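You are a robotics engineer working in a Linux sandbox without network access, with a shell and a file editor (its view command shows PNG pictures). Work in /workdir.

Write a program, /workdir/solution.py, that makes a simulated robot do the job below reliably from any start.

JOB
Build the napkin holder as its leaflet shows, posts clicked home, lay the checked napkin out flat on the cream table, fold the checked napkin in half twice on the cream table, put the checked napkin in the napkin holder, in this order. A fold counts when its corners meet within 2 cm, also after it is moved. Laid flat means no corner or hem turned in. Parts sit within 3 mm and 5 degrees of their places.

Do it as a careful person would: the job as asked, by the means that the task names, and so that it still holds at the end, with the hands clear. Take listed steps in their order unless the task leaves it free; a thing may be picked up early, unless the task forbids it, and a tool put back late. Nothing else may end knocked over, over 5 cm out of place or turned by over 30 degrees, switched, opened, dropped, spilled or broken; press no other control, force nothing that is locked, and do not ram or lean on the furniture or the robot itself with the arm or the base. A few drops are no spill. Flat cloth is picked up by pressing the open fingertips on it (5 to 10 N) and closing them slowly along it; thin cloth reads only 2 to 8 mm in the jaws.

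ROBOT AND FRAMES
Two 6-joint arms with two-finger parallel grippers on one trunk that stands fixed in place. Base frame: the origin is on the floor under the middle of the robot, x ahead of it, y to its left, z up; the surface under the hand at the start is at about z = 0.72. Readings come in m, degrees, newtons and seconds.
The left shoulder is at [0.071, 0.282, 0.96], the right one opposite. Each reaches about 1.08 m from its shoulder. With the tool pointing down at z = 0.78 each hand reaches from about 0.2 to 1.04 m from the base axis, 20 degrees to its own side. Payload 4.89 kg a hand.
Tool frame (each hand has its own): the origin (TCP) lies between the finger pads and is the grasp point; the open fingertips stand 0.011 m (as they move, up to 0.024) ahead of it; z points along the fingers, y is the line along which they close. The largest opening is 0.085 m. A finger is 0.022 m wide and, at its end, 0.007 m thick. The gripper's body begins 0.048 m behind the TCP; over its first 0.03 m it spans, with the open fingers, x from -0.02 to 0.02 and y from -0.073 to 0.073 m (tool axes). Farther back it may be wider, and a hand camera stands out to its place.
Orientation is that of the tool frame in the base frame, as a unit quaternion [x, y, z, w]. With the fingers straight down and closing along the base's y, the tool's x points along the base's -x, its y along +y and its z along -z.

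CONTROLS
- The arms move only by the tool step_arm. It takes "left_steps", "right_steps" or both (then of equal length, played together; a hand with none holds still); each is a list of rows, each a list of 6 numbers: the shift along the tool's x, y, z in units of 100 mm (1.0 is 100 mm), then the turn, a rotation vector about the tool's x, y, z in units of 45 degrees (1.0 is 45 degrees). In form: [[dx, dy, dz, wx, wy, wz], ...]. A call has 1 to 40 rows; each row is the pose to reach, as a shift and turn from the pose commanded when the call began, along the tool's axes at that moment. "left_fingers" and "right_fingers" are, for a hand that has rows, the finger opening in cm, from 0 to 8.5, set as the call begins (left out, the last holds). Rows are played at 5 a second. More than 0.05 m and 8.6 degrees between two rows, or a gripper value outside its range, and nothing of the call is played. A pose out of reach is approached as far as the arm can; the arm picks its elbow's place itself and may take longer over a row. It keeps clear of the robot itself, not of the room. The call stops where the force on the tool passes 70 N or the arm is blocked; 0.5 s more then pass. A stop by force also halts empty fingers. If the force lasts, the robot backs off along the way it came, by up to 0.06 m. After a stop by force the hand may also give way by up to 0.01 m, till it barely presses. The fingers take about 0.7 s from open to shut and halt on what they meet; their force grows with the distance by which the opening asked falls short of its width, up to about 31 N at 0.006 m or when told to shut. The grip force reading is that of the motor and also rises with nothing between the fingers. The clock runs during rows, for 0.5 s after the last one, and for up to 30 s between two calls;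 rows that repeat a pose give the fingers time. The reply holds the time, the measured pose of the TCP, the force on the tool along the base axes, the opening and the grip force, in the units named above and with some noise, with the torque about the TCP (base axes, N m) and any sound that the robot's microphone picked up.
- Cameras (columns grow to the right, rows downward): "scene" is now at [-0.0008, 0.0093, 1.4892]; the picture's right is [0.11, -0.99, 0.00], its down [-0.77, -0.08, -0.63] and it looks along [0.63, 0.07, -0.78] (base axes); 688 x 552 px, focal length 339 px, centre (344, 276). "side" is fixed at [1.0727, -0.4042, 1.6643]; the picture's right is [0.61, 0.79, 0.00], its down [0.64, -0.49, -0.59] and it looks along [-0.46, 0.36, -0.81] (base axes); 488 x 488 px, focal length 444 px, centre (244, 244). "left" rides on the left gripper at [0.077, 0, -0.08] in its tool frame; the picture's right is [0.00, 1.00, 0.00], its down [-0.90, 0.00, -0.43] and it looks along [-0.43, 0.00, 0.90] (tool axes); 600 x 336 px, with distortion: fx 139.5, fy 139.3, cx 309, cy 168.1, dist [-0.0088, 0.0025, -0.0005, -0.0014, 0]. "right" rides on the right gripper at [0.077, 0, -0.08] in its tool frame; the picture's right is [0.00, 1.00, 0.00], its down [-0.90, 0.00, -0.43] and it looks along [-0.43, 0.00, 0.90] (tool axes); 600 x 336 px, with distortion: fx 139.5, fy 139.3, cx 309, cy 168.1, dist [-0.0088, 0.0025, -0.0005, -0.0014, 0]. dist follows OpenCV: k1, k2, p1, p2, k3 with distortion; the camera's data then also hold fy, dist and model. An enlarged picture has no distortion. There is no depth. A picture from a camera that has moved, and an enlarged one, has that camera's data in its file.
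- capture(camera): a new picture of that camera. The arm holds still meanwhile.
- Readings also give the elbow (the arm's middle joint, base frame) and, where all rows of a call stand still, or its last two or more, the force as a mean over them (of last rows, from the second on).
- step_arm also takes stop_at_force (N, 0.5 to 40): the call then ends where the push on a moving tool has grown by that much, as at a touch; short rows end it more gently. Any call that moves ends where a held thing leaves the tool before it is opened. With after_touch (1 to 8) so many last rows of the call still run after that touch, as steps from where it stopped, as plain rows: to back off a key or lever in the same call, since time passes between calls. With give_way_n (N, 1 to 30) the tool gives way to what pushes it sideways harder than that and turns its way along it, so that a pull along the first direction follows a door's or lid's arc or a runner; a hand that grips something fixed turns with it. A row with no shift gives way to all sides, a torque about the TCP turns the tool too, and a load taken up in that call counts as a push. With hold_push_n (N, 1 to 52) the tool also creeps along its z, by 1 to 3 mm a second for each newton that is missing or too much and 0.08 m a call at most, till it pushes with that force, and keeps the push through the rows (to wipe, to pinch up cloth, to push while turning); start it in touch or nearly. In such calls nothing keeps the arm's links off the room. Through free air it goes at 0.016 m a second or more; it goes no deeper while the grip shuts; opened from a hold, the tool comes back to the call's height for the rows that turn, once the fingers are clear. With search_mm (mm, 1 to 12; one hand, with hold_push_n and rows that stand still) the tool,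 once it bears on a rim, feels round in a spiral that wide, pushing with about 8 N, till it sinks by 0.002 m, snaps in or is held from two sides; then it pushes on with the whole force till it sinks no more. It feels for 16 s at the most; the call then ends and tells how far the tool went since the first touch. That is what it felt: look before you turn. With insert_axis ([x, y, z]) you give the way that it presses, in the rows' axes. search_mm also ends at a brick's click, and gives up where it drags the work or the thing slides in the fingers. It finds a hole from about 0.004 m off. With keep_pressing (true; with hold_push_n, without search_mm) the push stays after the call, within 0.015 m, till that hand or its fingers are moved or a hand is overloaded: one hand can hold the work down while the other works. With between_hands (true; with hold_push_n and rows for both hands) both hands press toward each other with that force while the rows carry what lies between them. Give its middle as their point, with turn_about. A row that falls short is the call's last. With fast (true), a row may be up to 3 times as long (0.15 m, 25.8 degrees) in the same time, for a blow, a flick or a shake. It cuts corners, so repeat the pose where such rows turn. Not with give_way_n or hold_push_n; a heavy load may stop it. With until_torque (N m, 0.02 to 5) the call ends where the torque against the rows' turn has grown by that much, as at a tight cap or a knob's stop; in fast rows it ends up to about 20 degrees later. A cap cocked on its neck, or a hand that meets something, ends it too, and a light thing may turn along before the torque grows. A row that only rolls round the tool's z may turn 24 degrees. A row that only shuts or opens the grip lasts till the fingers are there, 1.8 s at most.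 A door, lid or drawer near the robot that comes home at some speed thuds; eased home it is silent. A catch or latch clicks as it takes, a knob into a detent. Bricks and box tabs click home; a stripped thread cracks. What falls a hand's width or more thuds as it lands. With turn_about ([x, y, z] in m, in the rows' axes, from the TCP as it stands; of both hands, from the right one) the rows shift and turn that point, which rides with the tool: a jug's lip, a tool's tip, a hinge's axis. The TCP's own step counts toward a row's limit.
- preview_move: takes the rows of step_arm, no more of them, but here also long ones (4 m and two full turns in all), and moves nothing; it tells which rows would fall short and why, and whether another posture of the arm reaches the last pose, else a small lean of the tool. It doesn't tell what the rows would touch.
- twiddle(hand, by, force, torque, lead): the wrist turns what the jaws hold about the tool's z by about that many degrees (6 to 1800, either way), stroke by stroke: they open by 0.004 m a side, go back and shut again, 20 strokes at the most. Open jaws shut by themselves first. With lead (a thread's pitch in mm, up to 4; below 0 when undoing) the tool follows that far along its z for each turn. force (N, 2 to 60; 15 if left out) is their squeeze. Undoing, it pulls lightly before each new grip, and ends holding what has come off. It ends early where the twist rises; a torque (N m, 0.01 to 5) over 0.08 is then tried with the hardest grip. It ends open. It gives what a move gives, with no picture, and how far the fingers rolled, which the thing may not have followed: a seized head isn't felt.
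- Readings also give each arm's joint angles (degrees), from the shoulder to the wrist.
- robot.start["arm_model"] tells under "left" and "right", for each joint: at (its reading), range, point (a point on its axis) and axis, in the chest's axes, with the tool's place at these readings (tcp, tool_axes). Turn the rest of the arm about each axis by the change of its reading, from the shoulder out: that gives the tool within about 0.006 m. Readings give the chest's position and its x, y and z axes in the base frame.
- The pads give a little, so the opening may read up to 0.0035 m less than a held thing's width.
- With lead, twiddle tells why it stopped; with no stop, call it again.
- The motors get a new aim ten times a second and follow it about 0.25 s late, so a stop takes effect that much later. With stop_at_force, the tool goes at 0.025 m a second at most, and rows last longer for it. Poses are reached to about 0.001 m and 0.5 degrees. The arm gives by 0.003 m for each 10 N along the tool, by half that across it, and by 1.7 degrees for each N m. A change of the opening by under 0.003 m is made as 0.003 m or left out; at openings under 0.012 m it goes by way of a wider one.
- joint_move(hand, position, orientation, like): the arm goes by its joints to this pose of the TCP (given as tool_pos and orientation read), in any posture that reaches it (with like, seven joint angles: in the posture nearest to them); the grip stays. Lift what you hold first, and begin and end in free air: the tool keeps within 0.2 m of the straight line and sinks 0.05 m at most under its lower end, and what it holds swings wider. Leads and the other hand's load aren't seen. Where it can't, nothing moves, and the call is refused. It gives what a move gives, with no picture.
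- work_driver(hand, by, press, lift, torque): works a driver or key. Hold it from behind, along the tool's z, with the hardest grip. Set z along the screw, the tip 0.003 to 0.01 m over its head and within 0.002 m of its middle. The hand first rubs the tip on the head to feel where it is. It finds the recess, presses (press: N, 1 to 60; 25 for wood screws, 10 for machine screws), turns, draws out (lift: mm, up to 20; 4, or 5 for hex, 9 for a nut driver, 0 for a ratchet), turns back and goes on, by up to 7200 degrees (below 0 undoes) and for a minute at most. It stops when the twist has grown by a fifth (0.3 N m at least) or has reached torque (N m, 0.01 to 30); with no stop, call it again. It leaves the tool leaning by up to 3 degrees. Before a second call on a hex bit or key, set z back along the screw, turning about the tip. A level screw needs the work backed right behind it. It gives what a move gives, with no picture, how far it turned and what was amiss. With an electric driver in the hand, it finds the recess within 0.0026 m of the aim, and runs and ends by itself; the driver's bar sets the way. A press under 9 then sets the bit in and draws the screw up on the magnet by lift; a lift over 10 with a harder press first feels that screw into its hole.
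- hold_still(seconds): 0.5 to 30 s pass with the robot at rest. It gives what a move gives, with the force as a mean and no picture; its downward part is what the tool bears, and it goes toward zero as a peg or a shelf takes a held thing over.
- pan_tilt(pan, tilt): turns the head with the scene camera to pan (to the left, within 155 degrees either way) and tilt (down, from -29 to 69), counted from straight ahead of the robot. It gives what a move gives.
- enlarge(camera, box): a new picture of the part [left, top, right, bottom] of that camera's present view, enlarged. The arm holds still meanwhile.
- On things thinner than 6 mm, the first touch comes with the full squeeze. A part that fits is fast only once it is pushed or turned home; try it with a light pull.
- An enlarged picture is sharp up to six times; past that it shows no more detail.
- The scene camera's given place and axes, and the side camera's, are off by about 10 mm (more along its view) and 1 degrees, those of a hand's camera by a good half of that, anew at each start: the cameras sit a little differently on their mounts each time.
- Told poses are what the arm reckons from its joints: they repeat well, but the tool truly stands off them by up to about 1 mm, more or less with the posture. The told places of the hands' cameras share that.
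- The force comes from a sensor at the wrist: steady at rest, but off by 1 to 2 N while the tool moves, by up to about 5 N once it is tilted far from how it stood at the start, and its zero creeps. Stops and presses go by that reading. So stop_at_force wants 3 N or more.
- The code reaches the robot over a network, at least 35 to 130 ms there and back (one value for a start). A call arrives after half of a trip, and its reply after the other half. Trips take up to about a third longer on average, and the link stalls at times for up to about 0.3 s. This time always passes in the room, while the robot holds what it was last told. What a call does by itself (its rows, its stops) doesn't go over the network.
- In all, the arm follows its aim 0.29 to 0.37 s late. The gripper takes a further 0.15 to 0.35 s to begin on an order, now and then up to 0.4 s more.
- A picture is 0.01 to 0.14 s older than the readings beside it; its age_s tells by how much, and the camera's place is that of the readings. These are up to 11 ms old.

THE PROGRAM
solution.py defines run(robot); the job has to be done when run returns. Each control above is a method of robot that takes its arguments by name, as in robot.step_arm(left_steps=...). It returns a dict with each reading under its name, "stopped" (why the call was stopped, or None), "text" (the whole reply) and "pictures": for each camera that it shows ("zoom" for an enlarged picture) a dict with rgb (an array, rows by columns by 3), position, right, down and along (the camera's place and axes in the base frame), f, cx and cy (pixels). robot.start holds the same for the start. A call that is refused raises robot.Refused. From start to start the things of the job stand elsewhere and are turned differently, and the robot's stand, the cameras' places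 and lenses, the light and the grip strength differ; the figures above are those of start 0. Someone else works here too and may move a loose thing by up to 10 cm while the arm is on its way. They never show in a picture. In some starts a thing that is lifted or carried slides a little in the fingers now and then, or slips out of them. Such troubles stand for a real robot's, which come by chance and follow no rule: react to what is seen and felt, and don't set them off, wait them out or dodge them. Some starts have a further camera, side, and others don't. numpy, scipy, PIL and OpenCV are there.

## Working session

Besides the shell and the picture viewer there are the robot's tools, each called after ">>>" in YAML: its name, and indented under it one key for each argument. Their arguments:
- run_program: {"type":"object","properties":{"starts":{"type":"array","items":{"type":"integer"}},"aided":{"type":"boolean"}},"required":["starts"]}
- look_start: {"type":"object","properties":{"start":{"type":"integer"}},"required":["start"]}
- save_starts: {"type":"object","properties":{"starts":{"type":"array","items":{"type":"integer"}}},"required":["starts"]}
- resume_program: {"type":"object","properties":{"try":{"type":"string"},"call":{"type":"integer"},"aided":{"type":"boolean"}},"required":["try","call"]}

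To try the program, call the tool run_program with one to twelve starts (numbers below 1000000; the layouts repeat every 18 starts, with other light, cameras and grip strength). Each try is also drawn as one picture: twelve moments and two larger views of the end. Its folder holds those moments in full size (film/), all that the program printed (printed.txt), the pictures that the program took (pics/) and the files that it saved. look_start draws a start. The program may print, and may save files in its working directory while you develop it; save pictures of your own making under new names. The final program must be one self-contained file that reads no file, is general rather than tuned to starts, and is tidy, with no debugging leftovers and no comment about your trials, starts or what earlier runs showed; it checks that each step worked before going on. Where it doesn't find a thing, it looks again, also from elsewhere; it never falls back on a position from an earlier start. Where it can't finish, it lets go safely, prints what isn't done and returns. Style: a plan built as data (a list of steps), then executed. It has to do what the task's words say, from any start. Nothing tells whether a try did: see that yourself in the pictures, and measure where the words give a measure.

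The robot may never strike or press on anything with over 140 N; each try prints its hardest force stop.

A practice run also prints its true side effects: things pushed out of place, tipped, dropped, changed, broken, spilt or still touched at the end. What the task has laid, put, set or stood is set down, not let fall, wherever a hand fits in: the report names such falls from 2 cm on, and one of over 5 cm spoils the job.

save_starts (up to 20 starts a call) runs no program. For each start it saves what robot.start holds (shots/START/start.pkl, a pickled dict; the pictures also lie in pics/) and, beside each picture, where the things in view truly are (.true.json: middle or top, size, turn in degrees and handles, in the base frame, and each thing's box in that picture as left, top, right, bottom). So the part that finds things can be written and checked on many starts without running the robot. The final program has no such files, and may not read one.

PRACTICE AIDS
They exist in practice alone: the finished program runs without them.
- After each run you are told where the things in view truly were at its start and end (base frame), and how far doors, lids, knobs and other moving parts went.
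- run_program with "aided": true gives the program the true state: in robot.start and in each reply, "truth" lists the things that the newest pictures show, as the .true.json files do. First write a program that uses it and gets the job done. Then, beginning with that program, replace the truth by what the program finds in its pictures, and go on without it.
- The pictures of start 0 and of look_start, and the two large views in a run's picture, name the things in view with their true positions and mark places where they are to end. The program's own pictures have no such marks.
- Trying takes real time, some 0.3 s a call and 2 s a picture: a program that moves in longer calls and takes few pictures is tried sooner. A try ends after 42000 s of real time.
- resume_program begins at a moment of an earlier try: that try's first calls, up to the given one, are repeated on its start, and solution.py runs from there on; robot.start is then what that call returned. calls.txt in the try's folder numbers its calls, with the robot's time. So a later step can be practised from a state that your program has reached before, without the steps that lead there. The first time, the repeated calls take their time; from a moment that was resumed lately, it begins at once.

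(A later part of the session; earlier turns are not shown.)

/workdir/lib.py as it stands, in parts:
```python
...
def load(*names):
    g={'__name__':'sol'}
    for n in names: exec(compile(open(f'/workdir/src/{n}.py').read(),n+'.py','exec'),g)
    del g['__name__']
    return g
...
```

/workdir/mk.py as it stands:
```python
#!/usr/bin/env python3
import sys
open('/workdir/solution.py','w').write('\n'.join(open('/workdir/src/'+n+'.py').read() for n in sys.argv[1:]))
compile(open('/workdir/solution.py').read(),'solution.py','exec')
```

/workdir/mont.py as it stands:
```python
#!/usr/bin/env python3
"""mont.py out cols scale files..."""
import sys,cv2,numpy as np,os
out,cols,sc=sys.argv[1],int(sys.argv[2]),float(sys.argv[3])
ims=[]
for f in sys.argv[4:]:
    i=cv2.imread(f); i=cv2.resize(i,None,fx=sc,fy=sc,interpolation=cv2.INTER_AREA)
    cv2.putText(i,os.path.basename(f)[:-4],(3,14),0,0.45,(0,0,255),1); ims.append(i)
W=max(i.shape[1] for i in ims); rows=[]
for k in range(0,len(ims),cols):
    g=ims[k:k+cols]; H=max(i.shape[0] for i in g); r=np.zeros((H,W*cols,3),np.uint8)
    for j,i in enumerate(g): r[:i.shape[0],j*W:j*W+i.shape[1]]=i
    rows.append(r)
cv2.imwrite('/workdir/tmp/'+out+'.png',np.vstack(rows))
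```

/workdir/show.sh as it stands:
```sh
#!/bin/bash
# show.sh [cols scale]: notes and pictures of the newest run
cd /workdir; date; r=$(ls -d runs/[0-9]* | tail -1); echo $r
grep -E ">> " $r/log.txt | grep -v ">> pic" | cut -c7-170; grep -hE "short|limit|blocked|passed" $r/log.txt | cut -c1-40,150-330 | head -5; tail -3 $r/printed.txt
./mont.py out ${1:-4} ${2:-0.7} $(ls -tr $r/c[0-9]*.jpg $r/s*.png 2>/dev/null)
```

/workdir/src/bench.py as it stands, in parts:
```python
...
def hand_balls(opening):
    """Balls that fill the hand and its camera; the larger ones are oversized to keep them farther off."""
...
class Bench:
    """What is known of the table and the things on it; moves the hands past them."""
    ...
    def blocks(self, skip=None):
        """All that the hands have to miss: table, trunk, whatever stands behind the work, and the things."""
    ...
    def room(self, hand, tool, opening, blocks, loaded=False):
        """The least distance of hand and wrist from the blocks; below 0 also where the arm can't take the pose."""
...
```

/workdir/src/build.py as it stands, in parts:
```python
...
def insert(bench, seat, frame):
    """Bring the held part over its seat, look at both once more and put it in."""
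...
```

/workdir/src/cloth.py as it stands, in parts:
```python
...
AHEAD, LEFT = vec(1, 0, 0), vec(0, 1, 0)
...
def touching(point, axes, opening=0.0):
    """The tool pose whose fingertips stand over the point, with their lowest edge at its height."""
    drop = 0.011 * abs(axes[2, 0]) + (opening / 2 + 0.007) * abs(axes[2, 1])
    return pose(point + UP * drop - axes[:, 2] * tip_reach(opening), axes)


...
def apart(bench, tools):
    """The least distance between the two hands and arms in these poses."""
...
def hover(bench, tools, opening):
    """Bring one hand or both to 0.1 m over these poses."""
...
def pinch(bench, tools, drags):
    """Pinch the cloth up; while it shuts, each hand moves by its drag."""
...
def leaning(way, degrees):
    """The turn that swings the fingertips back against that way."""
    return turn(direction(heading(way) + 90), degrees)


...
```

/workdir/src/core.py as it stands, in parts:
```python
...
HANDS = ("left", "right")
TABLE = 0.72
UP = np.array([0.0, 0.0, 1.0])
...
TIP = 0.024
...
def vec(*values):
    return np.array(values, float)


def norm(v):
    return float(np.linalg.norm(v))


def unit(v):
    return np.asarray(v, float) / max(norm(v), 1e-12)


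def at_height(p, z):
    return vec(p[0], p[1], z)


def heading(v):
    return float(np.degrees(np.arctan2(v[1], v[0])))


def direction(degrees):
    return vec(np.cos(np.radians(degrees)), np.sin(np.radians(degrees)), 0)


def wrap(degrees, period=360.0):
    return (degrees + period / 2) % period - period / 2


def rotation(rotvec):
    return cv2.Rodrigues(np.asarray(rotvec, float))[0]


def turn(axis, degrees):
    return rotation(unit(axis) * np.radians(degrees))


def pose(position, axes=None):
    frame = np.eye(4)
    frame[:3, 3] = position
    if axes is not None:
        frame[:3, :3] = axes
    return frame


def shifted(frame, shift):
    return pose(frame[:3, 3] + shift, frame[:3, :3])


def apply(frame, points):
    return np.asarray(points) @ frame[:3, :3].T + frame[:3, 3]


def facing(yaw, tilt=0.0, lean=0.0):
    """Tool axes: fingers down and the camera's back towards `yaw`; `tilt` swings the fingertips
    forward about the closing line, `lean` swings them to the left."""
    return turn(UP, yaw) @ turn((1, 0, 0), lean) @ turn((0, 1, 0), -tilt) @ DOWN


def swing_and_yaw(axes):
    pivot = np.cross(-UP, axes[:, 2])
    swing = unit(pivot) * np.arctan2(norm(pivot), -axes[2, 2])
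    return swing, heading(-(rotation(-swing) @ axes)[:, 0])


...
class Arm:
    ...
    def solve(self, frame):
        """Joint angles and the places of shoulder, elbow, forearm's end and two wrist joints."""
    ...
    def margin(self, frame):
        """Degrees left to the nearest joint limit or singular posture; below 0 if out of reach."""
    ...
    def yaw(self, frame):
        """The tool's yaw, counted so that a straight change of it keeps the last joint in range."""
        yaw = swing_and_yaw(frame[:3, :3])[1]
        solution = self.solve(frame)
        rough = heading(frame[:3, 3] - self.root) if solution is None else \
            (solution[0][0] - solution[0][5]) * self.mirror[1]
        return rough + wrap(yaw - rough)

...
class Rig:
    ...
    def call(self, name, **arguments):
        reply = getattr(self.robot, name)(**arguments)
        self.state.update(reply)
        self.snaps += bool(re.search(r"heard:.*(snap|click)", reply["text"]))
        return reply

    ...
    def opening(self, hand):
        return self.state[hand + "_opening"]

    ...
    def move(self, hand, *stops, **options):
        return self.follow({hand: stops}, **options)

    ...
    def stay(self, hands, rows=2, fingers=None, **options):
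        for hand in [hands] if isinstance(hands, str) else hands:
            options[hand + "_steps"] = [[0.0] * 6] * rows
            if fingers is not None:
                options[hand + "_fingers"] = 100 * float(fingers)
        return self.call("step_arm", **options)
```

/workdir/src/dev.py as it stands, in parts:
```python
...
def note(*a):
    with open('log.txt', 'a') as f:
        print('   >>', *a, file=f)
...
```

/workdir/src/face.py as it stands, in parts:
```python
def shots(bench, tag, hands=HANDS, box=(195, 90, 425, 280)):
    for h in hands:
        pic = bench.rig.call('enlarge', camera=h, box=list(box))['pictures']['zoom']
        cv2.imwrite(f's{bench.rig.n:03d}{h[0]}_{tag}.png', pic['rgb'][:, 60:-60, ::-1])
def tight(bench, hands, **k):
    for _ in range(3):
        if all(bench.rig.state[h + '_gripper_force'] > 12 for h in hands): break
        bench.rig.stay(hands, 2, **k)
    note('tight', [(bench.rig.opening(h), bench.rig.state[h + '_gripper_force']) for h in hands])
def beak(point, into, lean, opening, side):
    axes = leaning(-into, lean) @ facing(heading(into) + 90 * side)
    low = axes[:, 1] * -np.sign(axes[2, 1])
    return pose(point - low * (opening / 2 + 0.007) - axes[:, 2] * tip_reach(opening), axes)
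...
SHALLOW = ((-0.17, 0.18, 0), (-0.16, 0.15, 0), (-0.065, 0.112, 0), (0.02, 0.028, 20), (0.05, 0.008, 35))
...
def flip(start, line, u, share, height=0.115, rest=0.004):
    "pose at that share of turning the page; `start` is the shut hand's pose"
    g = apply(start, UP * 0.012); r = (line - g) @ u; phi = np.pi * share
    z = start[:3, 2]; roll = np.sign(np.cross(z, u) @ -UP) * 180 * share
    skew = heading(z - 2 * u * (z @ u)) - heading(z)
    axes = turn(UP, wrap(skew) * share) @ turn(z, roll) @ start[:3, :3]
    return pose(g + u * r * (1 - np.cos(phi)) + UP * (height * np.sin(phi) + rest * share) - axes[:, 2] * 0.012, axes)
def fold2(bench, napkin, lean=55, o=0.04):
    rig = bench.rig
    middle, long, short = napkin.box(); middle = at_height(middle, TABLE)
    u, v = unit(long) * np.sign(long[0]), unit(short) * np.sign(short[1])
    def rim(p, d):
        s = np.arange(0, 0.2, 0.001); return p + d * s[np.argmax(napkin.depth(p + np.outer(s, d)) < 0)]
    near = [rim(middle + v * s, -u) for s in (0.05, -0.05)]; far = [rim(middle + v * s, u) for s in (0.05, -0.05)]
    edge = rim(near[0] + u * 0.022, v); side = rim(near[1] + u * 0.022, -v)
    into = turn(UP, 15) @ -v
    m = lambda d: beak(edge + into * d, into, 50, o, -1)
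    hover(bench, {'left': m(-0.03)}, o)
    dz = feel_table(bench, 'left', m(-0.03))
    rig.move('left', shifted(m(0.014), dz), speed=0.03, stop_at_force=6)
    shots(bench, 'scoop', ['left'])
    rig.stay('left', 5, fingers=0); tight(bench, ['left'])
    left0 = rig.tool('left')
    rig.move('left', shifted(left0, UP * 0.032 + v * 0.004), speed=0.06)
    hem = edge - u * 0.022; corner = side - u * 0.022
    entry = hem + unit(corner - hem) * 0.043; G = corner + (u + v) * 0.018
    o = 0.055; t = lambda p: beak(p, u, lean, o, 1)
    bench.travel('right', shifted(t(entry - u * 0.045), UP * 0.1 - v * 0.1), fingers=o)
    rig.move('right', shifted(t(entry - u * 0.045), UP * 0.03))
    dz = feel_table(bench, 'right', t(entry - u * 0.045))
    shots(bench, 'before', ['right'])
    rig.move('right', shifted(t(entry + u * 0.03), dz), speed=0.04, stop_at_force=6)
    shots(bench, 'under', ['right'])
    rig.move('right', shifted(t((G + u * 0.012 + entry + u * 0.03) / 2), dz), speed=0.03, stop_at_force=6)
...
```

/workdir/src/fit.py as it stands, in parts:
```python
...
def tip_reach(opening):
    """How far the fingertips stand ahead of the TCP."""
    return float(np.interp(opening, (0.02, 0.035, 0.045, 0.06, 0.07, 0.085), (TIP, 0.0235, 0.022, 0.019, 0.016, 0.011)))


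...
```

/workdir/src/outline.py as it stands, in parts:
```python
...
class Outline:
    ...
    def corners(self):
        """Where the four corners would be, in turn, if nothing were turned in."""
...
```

View /workdir/tmp/out.png

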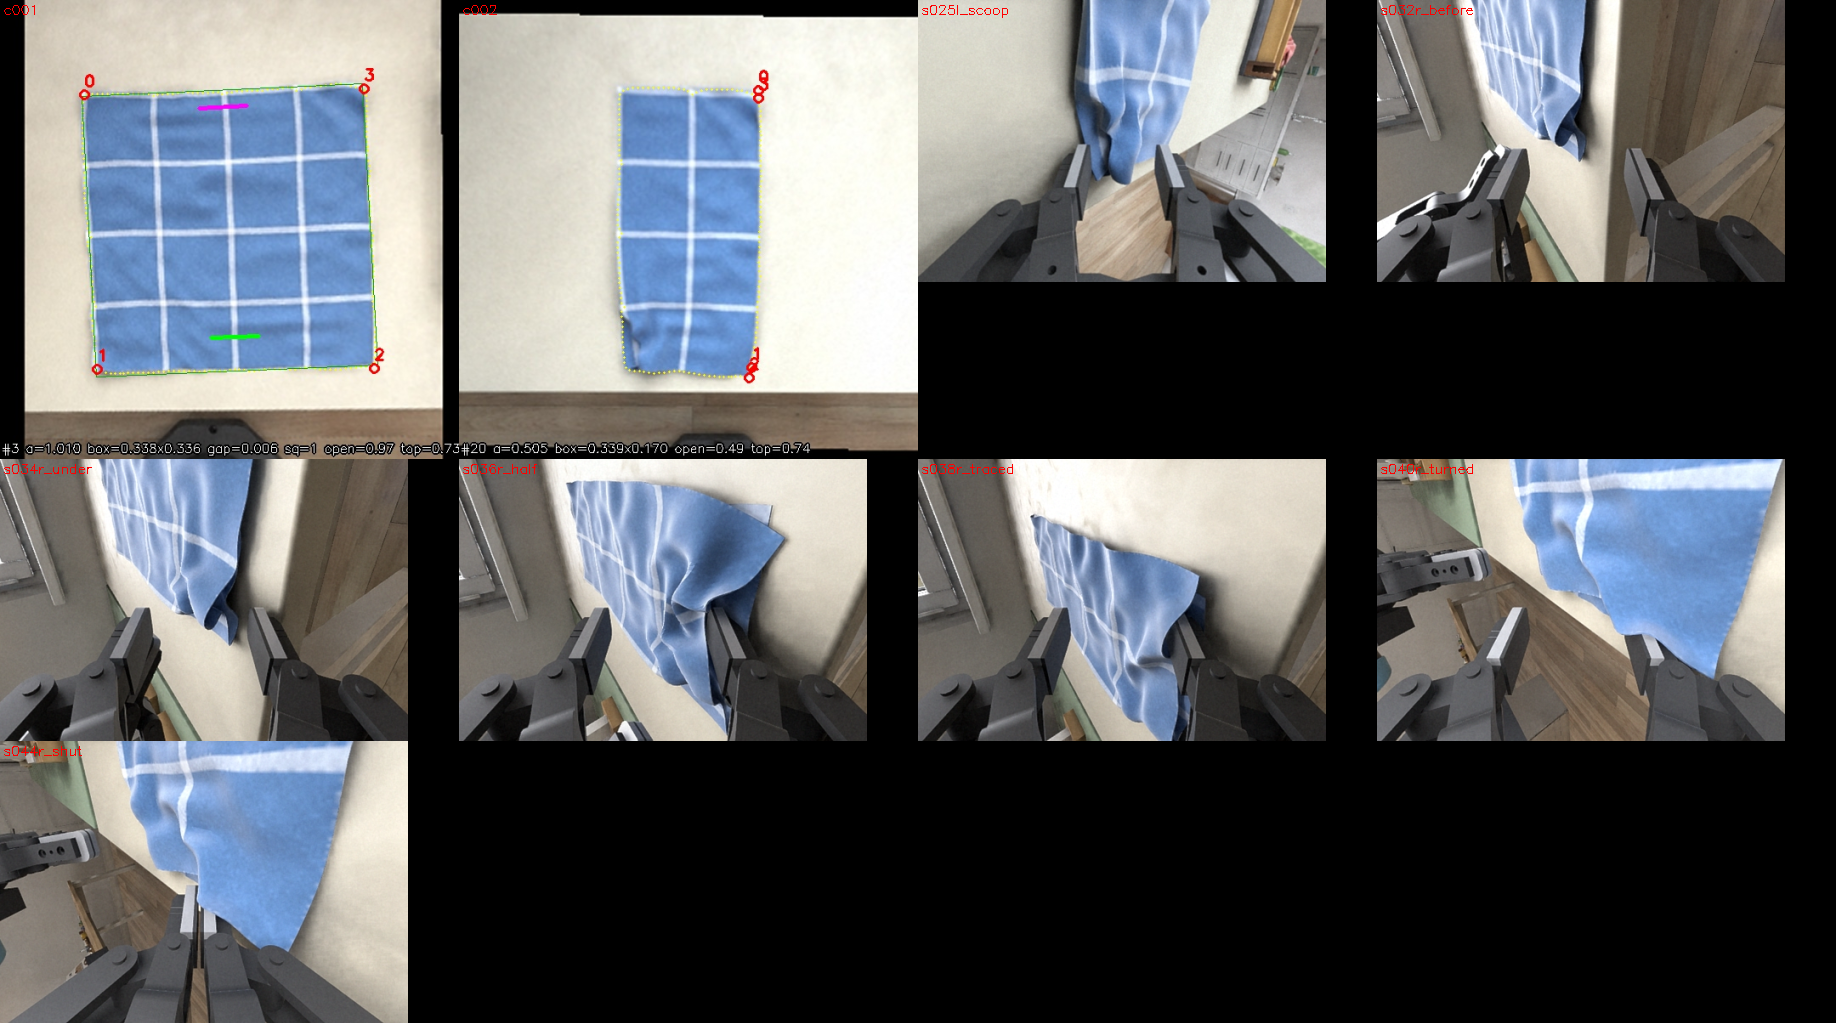

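```bash
cd /workdir; cat > tmp/r24.py <<'EOF'
import sys,os,pickle
sys.path.insert(0,'/workdir'); import lib
os.chdir('/workdir/tmp/mock')
globals().update(lib.load('core','eye','fit','find','outline','bench','build','cloth','dev','face'))
class R: start=pickle.load(open('/workdir/shots/10/start.pkl','rb'))
b=Bench(R); A=b.rig.arms
def rep(tag,T):
    ok=all(A[h].solve(T[h]) is not None for h in T)
    print(tag,{h:(round(A[h].margin(t)),round(A[h].yaw(t))) for h,t in T.items()}, round(apart(b,T),3) if ok and len(T)==2 else None)
mid=vec(.775,float(sys.argv[1]),TABLE); way=-LEFT
T={'left':touching(vec(.937,0,TABLE),facing(180,-25),.06),'right':touching(vec(.667,-.016,TABLE),facing(0,0),.06)}; cen=pose(vec(.802,-.008,TABLE),turn(UP,3))
rep('pinch',T); rep('up',{h:shifted(t,UP*.18) for h,t in T.items()})
for s,z,l in SHALLOW:
    E={h:pose(mid+way*s+UP*z,leaning(way,l*(1 if h=='left' else 1.4)))@np.linalg.inv(cen)@T[h] for h in HANDS}; rep((s,z),E)
Rr=E['right']; u,v=AHEAD,way; tip=at_height(apply(Rr,UP*TIP),TABLE); hem=tip-u*.03; G=hem-v*.139+(u+v)*.018
R2=shifted(Rr,UP*.04)
for p in (hem-v*.02-u*.045,hem-v*.02+u*.03,G+u*.012): rep('trace',dict(right=R2,left=beak(p,u,55,.055,-1)))
for a in (30,60,80,90): L=beak(G+turn(UP,-a)@u*.012,turn(UP,-a)@u,50,.04,-1); rep(a,dict(right=R2,left=L))
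for s in np.linspace(0,1,7): F=dict(left=flip(L,mid,u,s),right=flip(Rr,mid,u,s)); rep(round(s,2),F)
EOF
python3 tmp/r24.py 0.12
```

```text
pinch {'left': (13, -180), 'right': (63, 0)} -0.031
up {'left': (13, -180), 'right': (65, 0)} -0.031
(-0.17, 0.18) {'left': (-2, 177), 'right': (-90, -3)} None
(-0.16, 0.15) {'left': (-2, 177), 'right': (-6, -3)} -0.047
(-0.065, 0.112) {'left': (-1, -183), 'right': (41, -3)} -0.045
(0.02, 0.028) {'left': (2, -187), 'right': (44, -3)} -0.028
(0.05, 0.008) {'left': (4, -191), 'right': (23, -3)} -0.012
trace {'right': (23, -3), 'left': (41, -90)} 0.03
trace {'right': (23, -3), 'left': (50, -90)} -0.005
trace {'right': (23, -3), 'left': (42, -90)} 0.081
30 {'right': (23, -3), 'left': (38, -120)} 0.073
60 {'right': (23, -3), 'left': (25, -150)} 0.059
80 {'right': (23, -3), 'left': (-3, -170)} 0.056
90 {'right': (23, -3), 'left': (8, 180)} 0.057
0.0 {'left': (8, 180), 'right': (23, -3)} 0.054
0.17 {'left': (13, -150), 'right': (23, -33)} 0.057
0.33 {'left': (21, -120), 'right': (23, -63)} 0.068
0.5 {'left': (20, -90), 'right': (22, -93)} 0.085
0.67 {'left': (20, -60), 'right': (22, -123)} 0.066
0.83 {'left': (20, -30), 'right': (6, -153)} 0.055
1.0 {'left': (20, 0), 'right': (14, 177)} 0.055
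```

```bash
cd /workdir && python3 - <<'EOF'
s=open('src/face.py').read()
a=s.index("    into = turn(UP, 15) @ -v"); b=s.index("    hem = edge - u * 0.022")
s=s[:a]+'''    tool = touching(edge - v * 0.008, facing(heading(-v) - 90), 0.044)
    hover(bench, {'left': tool}, 0.044)
    pinch(bench, {'left': tool}, {'left': -v * 0.021}); tight(bench, ['left'], hold_push_n=6)
    shots(bench, 'pinch', ['left'])
    axes = leaning(turn(UP, 12) @ v, 48) @ facing(heading(-v) - 78)
    left0 = pose(edge - v * 0.026 + UP * 0.012 - axes[:, 2] * TIP, axes)
    rig.move('left', shifted(left0, UP * 0.033), speed=0.05)
'''+s[b:]
s=s.replace("unit(corner - hem) * 0.043","unit(corner - hem) * 0.046")
open('src/face.py','w').write(s)
EOF
./mk.py core eye fit find outline bench build cloth dev rs face e23
```

```text
(no output)
```

>>> resume_program:
  try: "032_start28"
  call: 514
  aided: true

```text
start 28: the program ran to its end; ended at 1225 s after 60 calls; force stops 0; side effects: none; picture: runs/047_start28/film.png
truly, at the start (base frame, m): oak slat middle [0.68, -0.293, 0.736], turned -88.0 degrees; oak slat middle [0.626, -0.261, 0.736], turned -96.0 degrees; oak slat middle [0.819, -0.468, 0.736], turned -6.0 degrees; oak slat middle [0.829, -0.65, 0.736], turned -43.0 degrees; grooved post middle [0.691, -0.556, 0.735], turned -12.0 degrees; grooved post middle [0.809, -0.534, 0.735], turned -86.0 degrees; grooved post middle [0.64, -0.457, 0.735], turned 176.0 degrees; grooved post middle [0.655, -0.703, 0.735], turned 157.0 degrees; checked napkin middle [0.83, 0.104, 0.741], its own corners [[0.788, 0.104, 0.735], [0.884, 0.021, 0.722], [0.775, 0.104, 0.765], [0.743, 0.212, 0.721]], 16% lying open; cream table top [0.935, -0.62, 0.72], turned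 -90.0 degrees; napkin holder top [0.84, -0.305, 0.732], turned -90.0 degrees
truly, at the end (base frame, m): oak slat middle [0.839, -0.499, 0.76], turned 1.0 degrees; oak slat middle [0.837, -0.278, 0.76], turned 1.0 degrees; oak slat middle [0.948, -0.386, 0.76], turned -89.0 degrees; oak slat middle [0.729, -0.389, 0.76], turned -89.0 degrees; grooved post middle [0.73, -0.5, 0.756], turned -89.0 degrees; grooved post middle [0.95, -0.497, 0.756], turned -179.0 degrees; grooved post middle [0.948, -0.277, 0.756], turned -179.0 degrees; grooved post middle [0.728, -0.28, 0.756], turned 90.0 degrees; checked napkin middle [0.86, 0.089, 0.727], its own corners [[0.937, 0.016, 0.721], [0.93, 0.024, 0.737], [0.94, 0.019, 0.728], [0.916, -0.002, 0.721]], 25% lying open; cream table top [0.935, -0.62, 0.72], turned -90.0 degrees; napkin holder top [0.839, -0.388, 0.732], turned -89.0 degrees
```

```bash
cd /workdir && ./show.sh 4 0.85
```

```text
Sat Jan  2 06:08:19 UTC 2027
runs/047_start28
cloth 1 #3 a=1.009 box=0.338x0.336 gap=0.006 sq=1 open=0.97 top=0.738  d=[323, 326, 329, 329, 469, 456] z=[9, 18, 1, 1]
fold [('l', [0.937, -0.002], 3, 28), ('r', [0.667, -0.016], 3, 26)]
pinch [0.0029, 0.0019]
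tight [(0.0029, 3.5), (0.0019, 27.6)]
cloth 2 #23 a=0.497 box=0.342x0.169 open=0.5 top=0.746  d=[330, 18, 330, 22, 347, 312] z=[1, 1, 1, 1]
pinch [0.0029]
tight [(0.0029, 27.5)]
tight [(0.0019, 27.2)]
cloth 3 #58 a=0.248 box=0.172x0.170 open=0.25 top=0.753  d=[19, 14, 33, 28, 8, 34] z=[1, 17, 8, 1]
```

View /workdir/tmp/out.png

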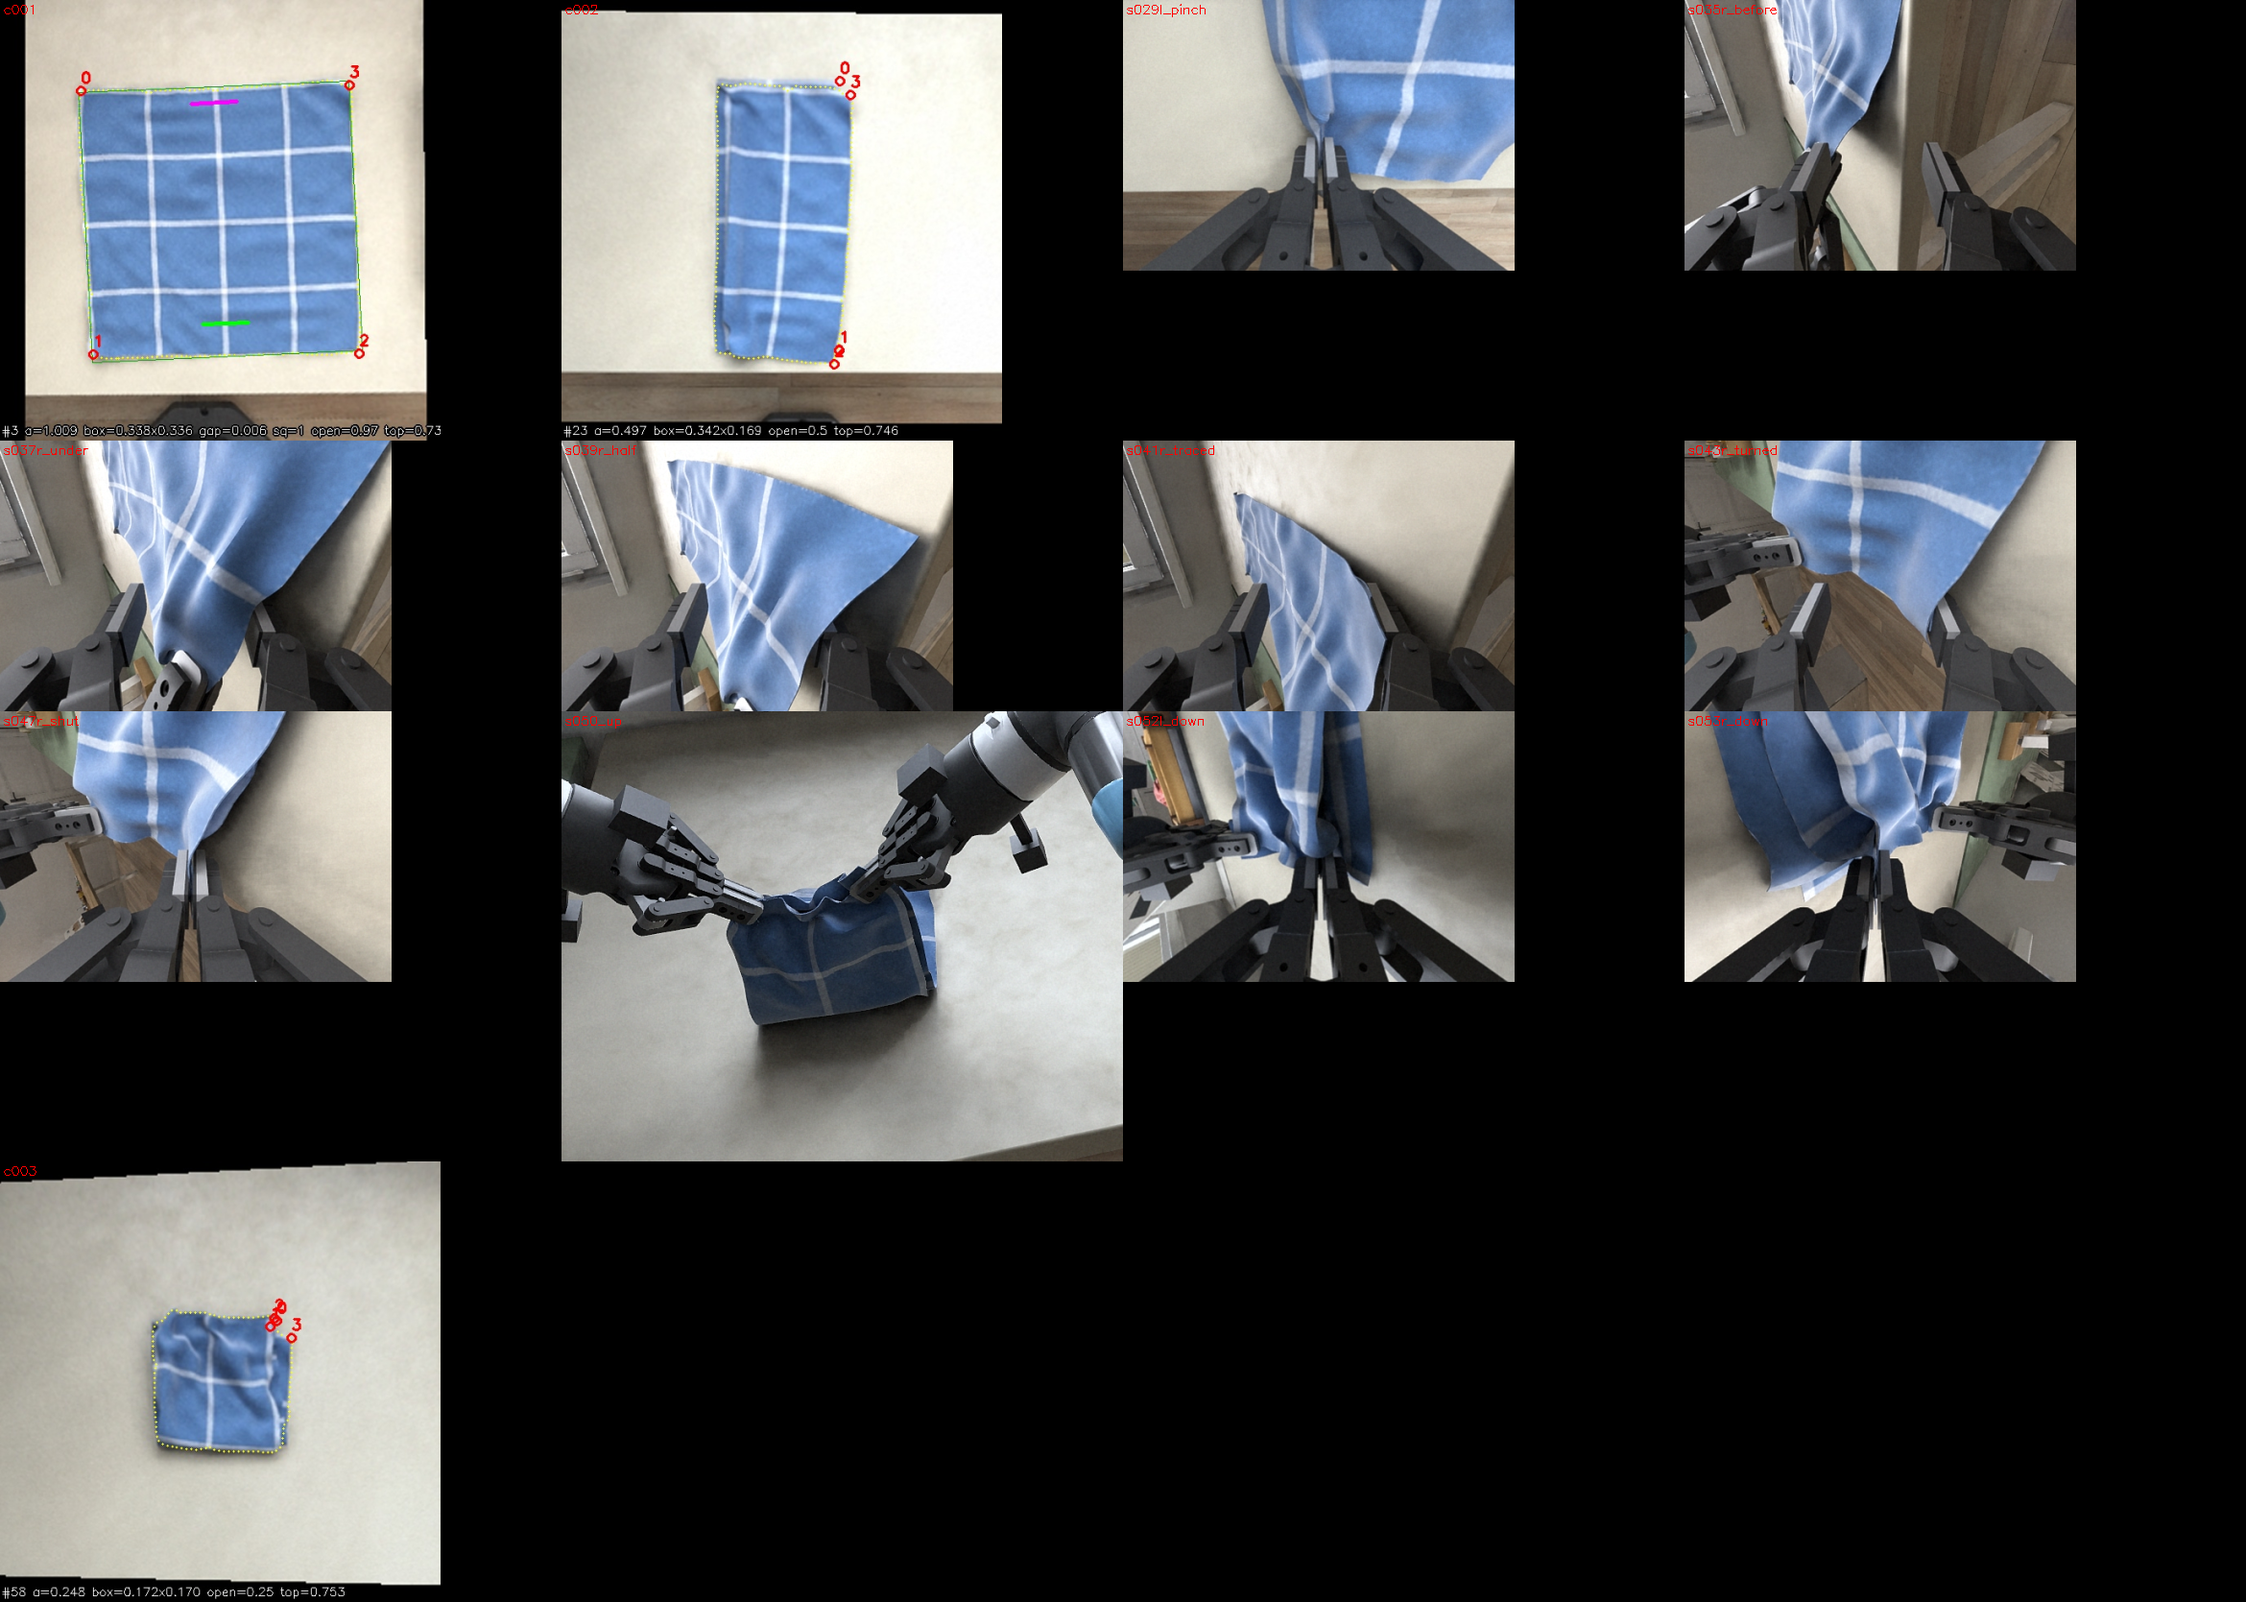

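```bash
cd /workdir
cat > src/page.py <<'EOF'
def shots(bench, tag, hands=HANDS, box=(195, 90, 425, 280)):
    for h in hands:
        pic = bench.rig.call('enlarge', camera=h, box=list(box))['pictures']['zoom']
        cv2.imwrite(f's{bench.rig.n:03d}{h[0]}_{tag}.png', pic['rgb'][:, 60:-60, ::-1])
def tight(bench, hands, **k):
    for _ in range(3):
        if all(bench.rig.state[h + '_gripper_force'] > 12 for h in hands): break
        bench.rig.stay(hands, 2, **k)
    note('tight', [(bench.rig.opening(h), bench.rig.state[h + '_gripper_force']) for h in hands])
SLIDE = 0.04
def beak(tip, into, opening=SLIDE, side=1, lean=55, height=0.002):
    axes = leaning(-into, lean) @ facing(heading(into) + 90 * side)
    low = axes[:, 1] * -np.sign(axes[2, 1])
    return pose(at_height(tip, TABLE + height) - low * (opening / 2 + 0.007) - axes[:, 2] * tip_reach(opening), axes)
def page(start, tip, way, end_lean=None, rise=0.0, skew=0.0, rest=0.006, count=20, height=0.115):
    "stops from the shut start pose to the mirrored one with its fingertips over `tip`"
    swing, yaw = swing_and_yaw(start[:3, :3]); first = apply(start, UP * TIP)
    theta = wrap(heading(start[:3, 2]) - heading(way))
    lean = np.degrees(norm(swing)) if end_lean is None else end_lean
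    end = leaning(way, -rise) @ leaning(-direction(heading(way) + 180 - theta + skew), lean) @ facing(yaw - 2 * theta + skew)
    swing2, yaw2 = swing_and_yaw(end); yaw2 = yaw - 2 * theta + wrap(yaw2 - yaw + 2 * theta)
    last = apply(touching(at_height(tip, TABLE + rest), end), UP * TIP)
    stops = []
    for s in np.arange(1, count + 1) / count:
        axes = rotation(swing + s * (swing2 - swing)) @ facing(yaw + s * (yaw2 - yaw))
        stops.append(pose(first + (last - first) * (1 - np.cos(np.pi * s)) / 2 + UP * height * np.sin(np.pi * s) - axes[:, 2] * TIP, axes))
    return stops
def named(corners):
    "near left, far left, far right, near right"
    c = corners - corners.mean(0); return [at_height(corners[np.argmax(c @ vec(x, y, 0))], TABLE) for x, y in ((-1, 1), (1, 1), (1, -1), (-1, -1))]
def apart2(bench, tools, openings):
    balls = []
    for hand, tool in tools.items():
        own, joints = hand_balls(openings[hand]), bench.rig.arms[hand].solve(tool)[1]
        links = np.linspace(joints[:-1], joints[1:], 5).reshape(-1, 3)
        balls.append(np.r_[np.c_[apply(tool, own[:, :3]), own[:, 3]], np.c_[links, np.full(len(links), 0.06)]])
    first, second = balls[0][:, None], balls[1]
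    return (np.linalg.norm((first - second)[..., :3], axis=2) - (first + second)[..., 3]).min()
class First:
    def __init__(s, corners, rise=25, tilt=20, skew=45):
        A, B, C, D = named(corners); a, b = unit(D - A), unit(B - A); s.a, s.b = a, b
        axes = facing(heading(a) - 90, tilt)
        s.arch = touching(A + a * 0.0725 + b * 0.042, axes, 0.085); s.arched = touching(A + a * 0.089 + b * 0.042, axes, 0.052)
        s.right = [beak(A + a * p + b * q, b) for p, q in ((0.089, -0.03), (0.089, 0.02), (0.06, 0.028), (0.018, 0.028))]
        s.tipA = A + a * 0.018 + b * 0.028; s.holdA = beak(s.tipA, b, 0)
        s.lifted = shifted(s.holdA, UP * 0.055 + b * 0.008)
        s.into = turn(UP, skew) @ a; s.tipB = B + a * 0.024 - b * 0.003
        s.left = [beak(A + b * q + a * p, turn(UP, k * skew) @ a, side=1) for q, p, k in ((0.068, -0.04, 0), (0.068, 0.03, 0), (0.17, 0.03, 0), (0.25, 0.027, 1))] + [beak(s.tipB, s.into, side=1)]
        s.holdB = beak(s.tipB, s.into, 0)
        s.flip = dict(right=page(s.holdA, D + unit(A - D) * 0.018 + unit(C - D) * 0.028, a),
                      left=page(s.holdB, C + unit(B - C) * 0.024 + unit(D - C) * 0.003, a, rise=rise))
    def keys(s):
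        yield 'arch', dict(left=(s.arch, .085))
        for t in s.right[:2]: yield 'enter', dict(left=(s.arched, .052), right=(t, SLIDE))
        yield 'A', dict(right=(s.right[-1], SLIDE))
        for t in s.left: yield 'trace', dict(left=(t, SLIDE), right=(s.lifted, 0))
        for l, r in list(zip(s.flip['left'], s.flip['right']))[3::4]: yield 'flip', dict(left=(l, 0), right=(r, 0))
class Second:
    def __init__(s, corners, pivot=90, skew=0):
        M, N, Q, P = named(corners); u, v = unit(N - M), unit(M - P); s.u, s.v = u, v
        edge = M + u * 0.022
        s.pinch = touching(edge - v * 0.008, facing(heading(-v) - 90), 0.044)
        s.holdM = beak(edge - v * 0.027, turn(UP, 12) @ -v, 0, -1, 48, 0.004)
        s.lifted = shifted(s.holdM, UP * 0.035)
        G = P + (u + v) * 0.018
        s.right = [beak(M - v * 0.046 + u * q, u, 0.055) for q in (-0.045, 0.03)] + [beak(G + u * 0.012, u, 0.055)]
        s.pivot = [beak(G + turn(UP, k) @ u * 0.012, turn(UP, k) @ u, 0.055, 1, 55 - k / 18) for k in np.linspace(0, pivot, 12)[1:]]
        s.into = turn(UP, pivot) @ u; s.tipP = G + s.into * 0.012; s.holdP = beak(s.tipP, s.into, 0, lean=50)
        d = s.tipP - P
        s.flip = dict(left=page(s.holdM, N - u * 0.022 + unit(Q - N) * 0.027, u, skew=24, rest=0.012),
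                      right=page(s.holdP, Q + unit(P - Q) * (d @ u) + unit(N - Q) * (d @ v), u, skew=skew, rest=0.008))
    def keys(s):
        yield 'pinch', dict(left=(s.pinch, .044))
        for t in s.right + s.pivot[2::4]: yield 'trace2', dict(left=(s.lifted, 0), right=(t, .055))
        for l, r in list(zip(s.flip['left'], s.flip['right']))[3::4]: yield 'flip2', dict(left=(l, 0), right=(r, 0))
EOF
cat > tmp/r25.py <<'EOF'
import sys,os,pickle
sys.path.insert(0,'/workdir'); import lib
os.chdir('/workdir/tmp/mock')
globals().update(lib.load('core','eye','fit','find','outline','bench','build','cloth','dev','page'))
class R: start=pickle.load(open('/workdir/shots/10/start.pkl','rb'))
b=Bench(R); A=b.rig.arms
def score(plan,show=False):
    worst={}
    for tag,T in plan.keys():
        m={h:A[h].margin(t) for h,(t,o) in T.items()}; ok=min(m.values())>-90
        ap=apart2(b,{h:t for h,(t,o) in T.items()},{h:o for h,(t,o) in T.items()}) if ok and len(T)==2 else 1
        ro=min(b.room(h,t,o,b.blocks()[1:2]) for h,(t,o) in T.items()) if min(m.values())>4 else 1
        if show: print(tag,{h[0]:(round(m[h]),round(A[h].yaw(T[h][0]))) for h in T},round(ap,3),round(ro,2))
        w=worst.setdefault(tag,[99,1,1]); worst[tag]=[min(w[0],*m.values()),min(w[1],ap),min(w[2],ro)]
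    return worst
def square(x,y,beta=0,w=.331): return np.array([vec(x,y,TABLE)+turn(UP,beta)@vec(i*.1655,j*w/2-(.331-w)/2,0) for i,j in((1,1),(-1,1),(-1,-1),(1,-1))])
if __name__=='__main__':
    x,y,beta=map(float,sys.argv[1:4])
    score(First(square(x,y,beta),*map(float,sys.argv[4:])),True); score(Second(square(x,y,beta,.166)),True)
EOF
python3 tmp/r25.py .797 -.005 3 45
```

```text
arch {'l': (13, -177)} 1 0.47
enter {'l': (14, -177), 'r': (40, 93)} 0.048 0.17
enter {'l': (14, -177), 'r': (42, 93)} 0.016 0.21
A {'r': (38, 93)} 1 0.16
trace {'l': (16, 3), 'r': (38, 93)} 0.031 0.15
trace {'l': (15, 3), 'r': (38, 93)} 0.013 0.15
trace {'l': (15, 3), 'r': (38, 93)} 0.047 0.15
trace {'l': (38, 48), 'r': (38, 93)} 0.066 0.15
trace {'l': (37, 48), 'r': (38, 93)} 0.094 0.15
flip {'l': (46, 33), 'r': (39, 57)} 0.108 0.17
flip {'l': (51, 18), 'r': (44, 21)} 0.102 0.22
flip {'l': (34, 3), 'r': (50, -15)} 0.082 0.22
flip {'l': (3, -12), 'r': (44, -51)} 0.069 1
flip {'l': (-90, -27), 'r': (43, -87)} 1 1
pinch {'l': (24, -177)} 1 0.34
trace2 {'l': (29, -165), 'r': (47, 93)} 0.019 0.17
trace2 {'l': (29, -165), 'r': (51, 93)} 0.004 0.24
trace2 {'l': (29, -165), 'r': (48, 93)} 0.092 0.24
trace2 {'l': (29, -165), 'r': (45, 118)} 0.088 0.26
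trace2 {'l': (29, -165), 'r': (26, 150)} 0.065 0.3
trace2 {'l': (29, -165), 'r': (6, -177)} 0.056 0.34
flip2 {'l': (29, -129), 'r': (18, 147)} 0.088 0.37
flip2 {'l': (28, -93), 'r': (21, 111)} 0.09 0.44
flip2 {'l': (27, -57), 'r': (20, 75)} 0.092 0.53
flip2 {'l': (27, -21), 'r': (20, 39)} 0.097 0.6
flip2 {'l': (27, 15), 'r': (15, 3)} 0.1 0.62
```

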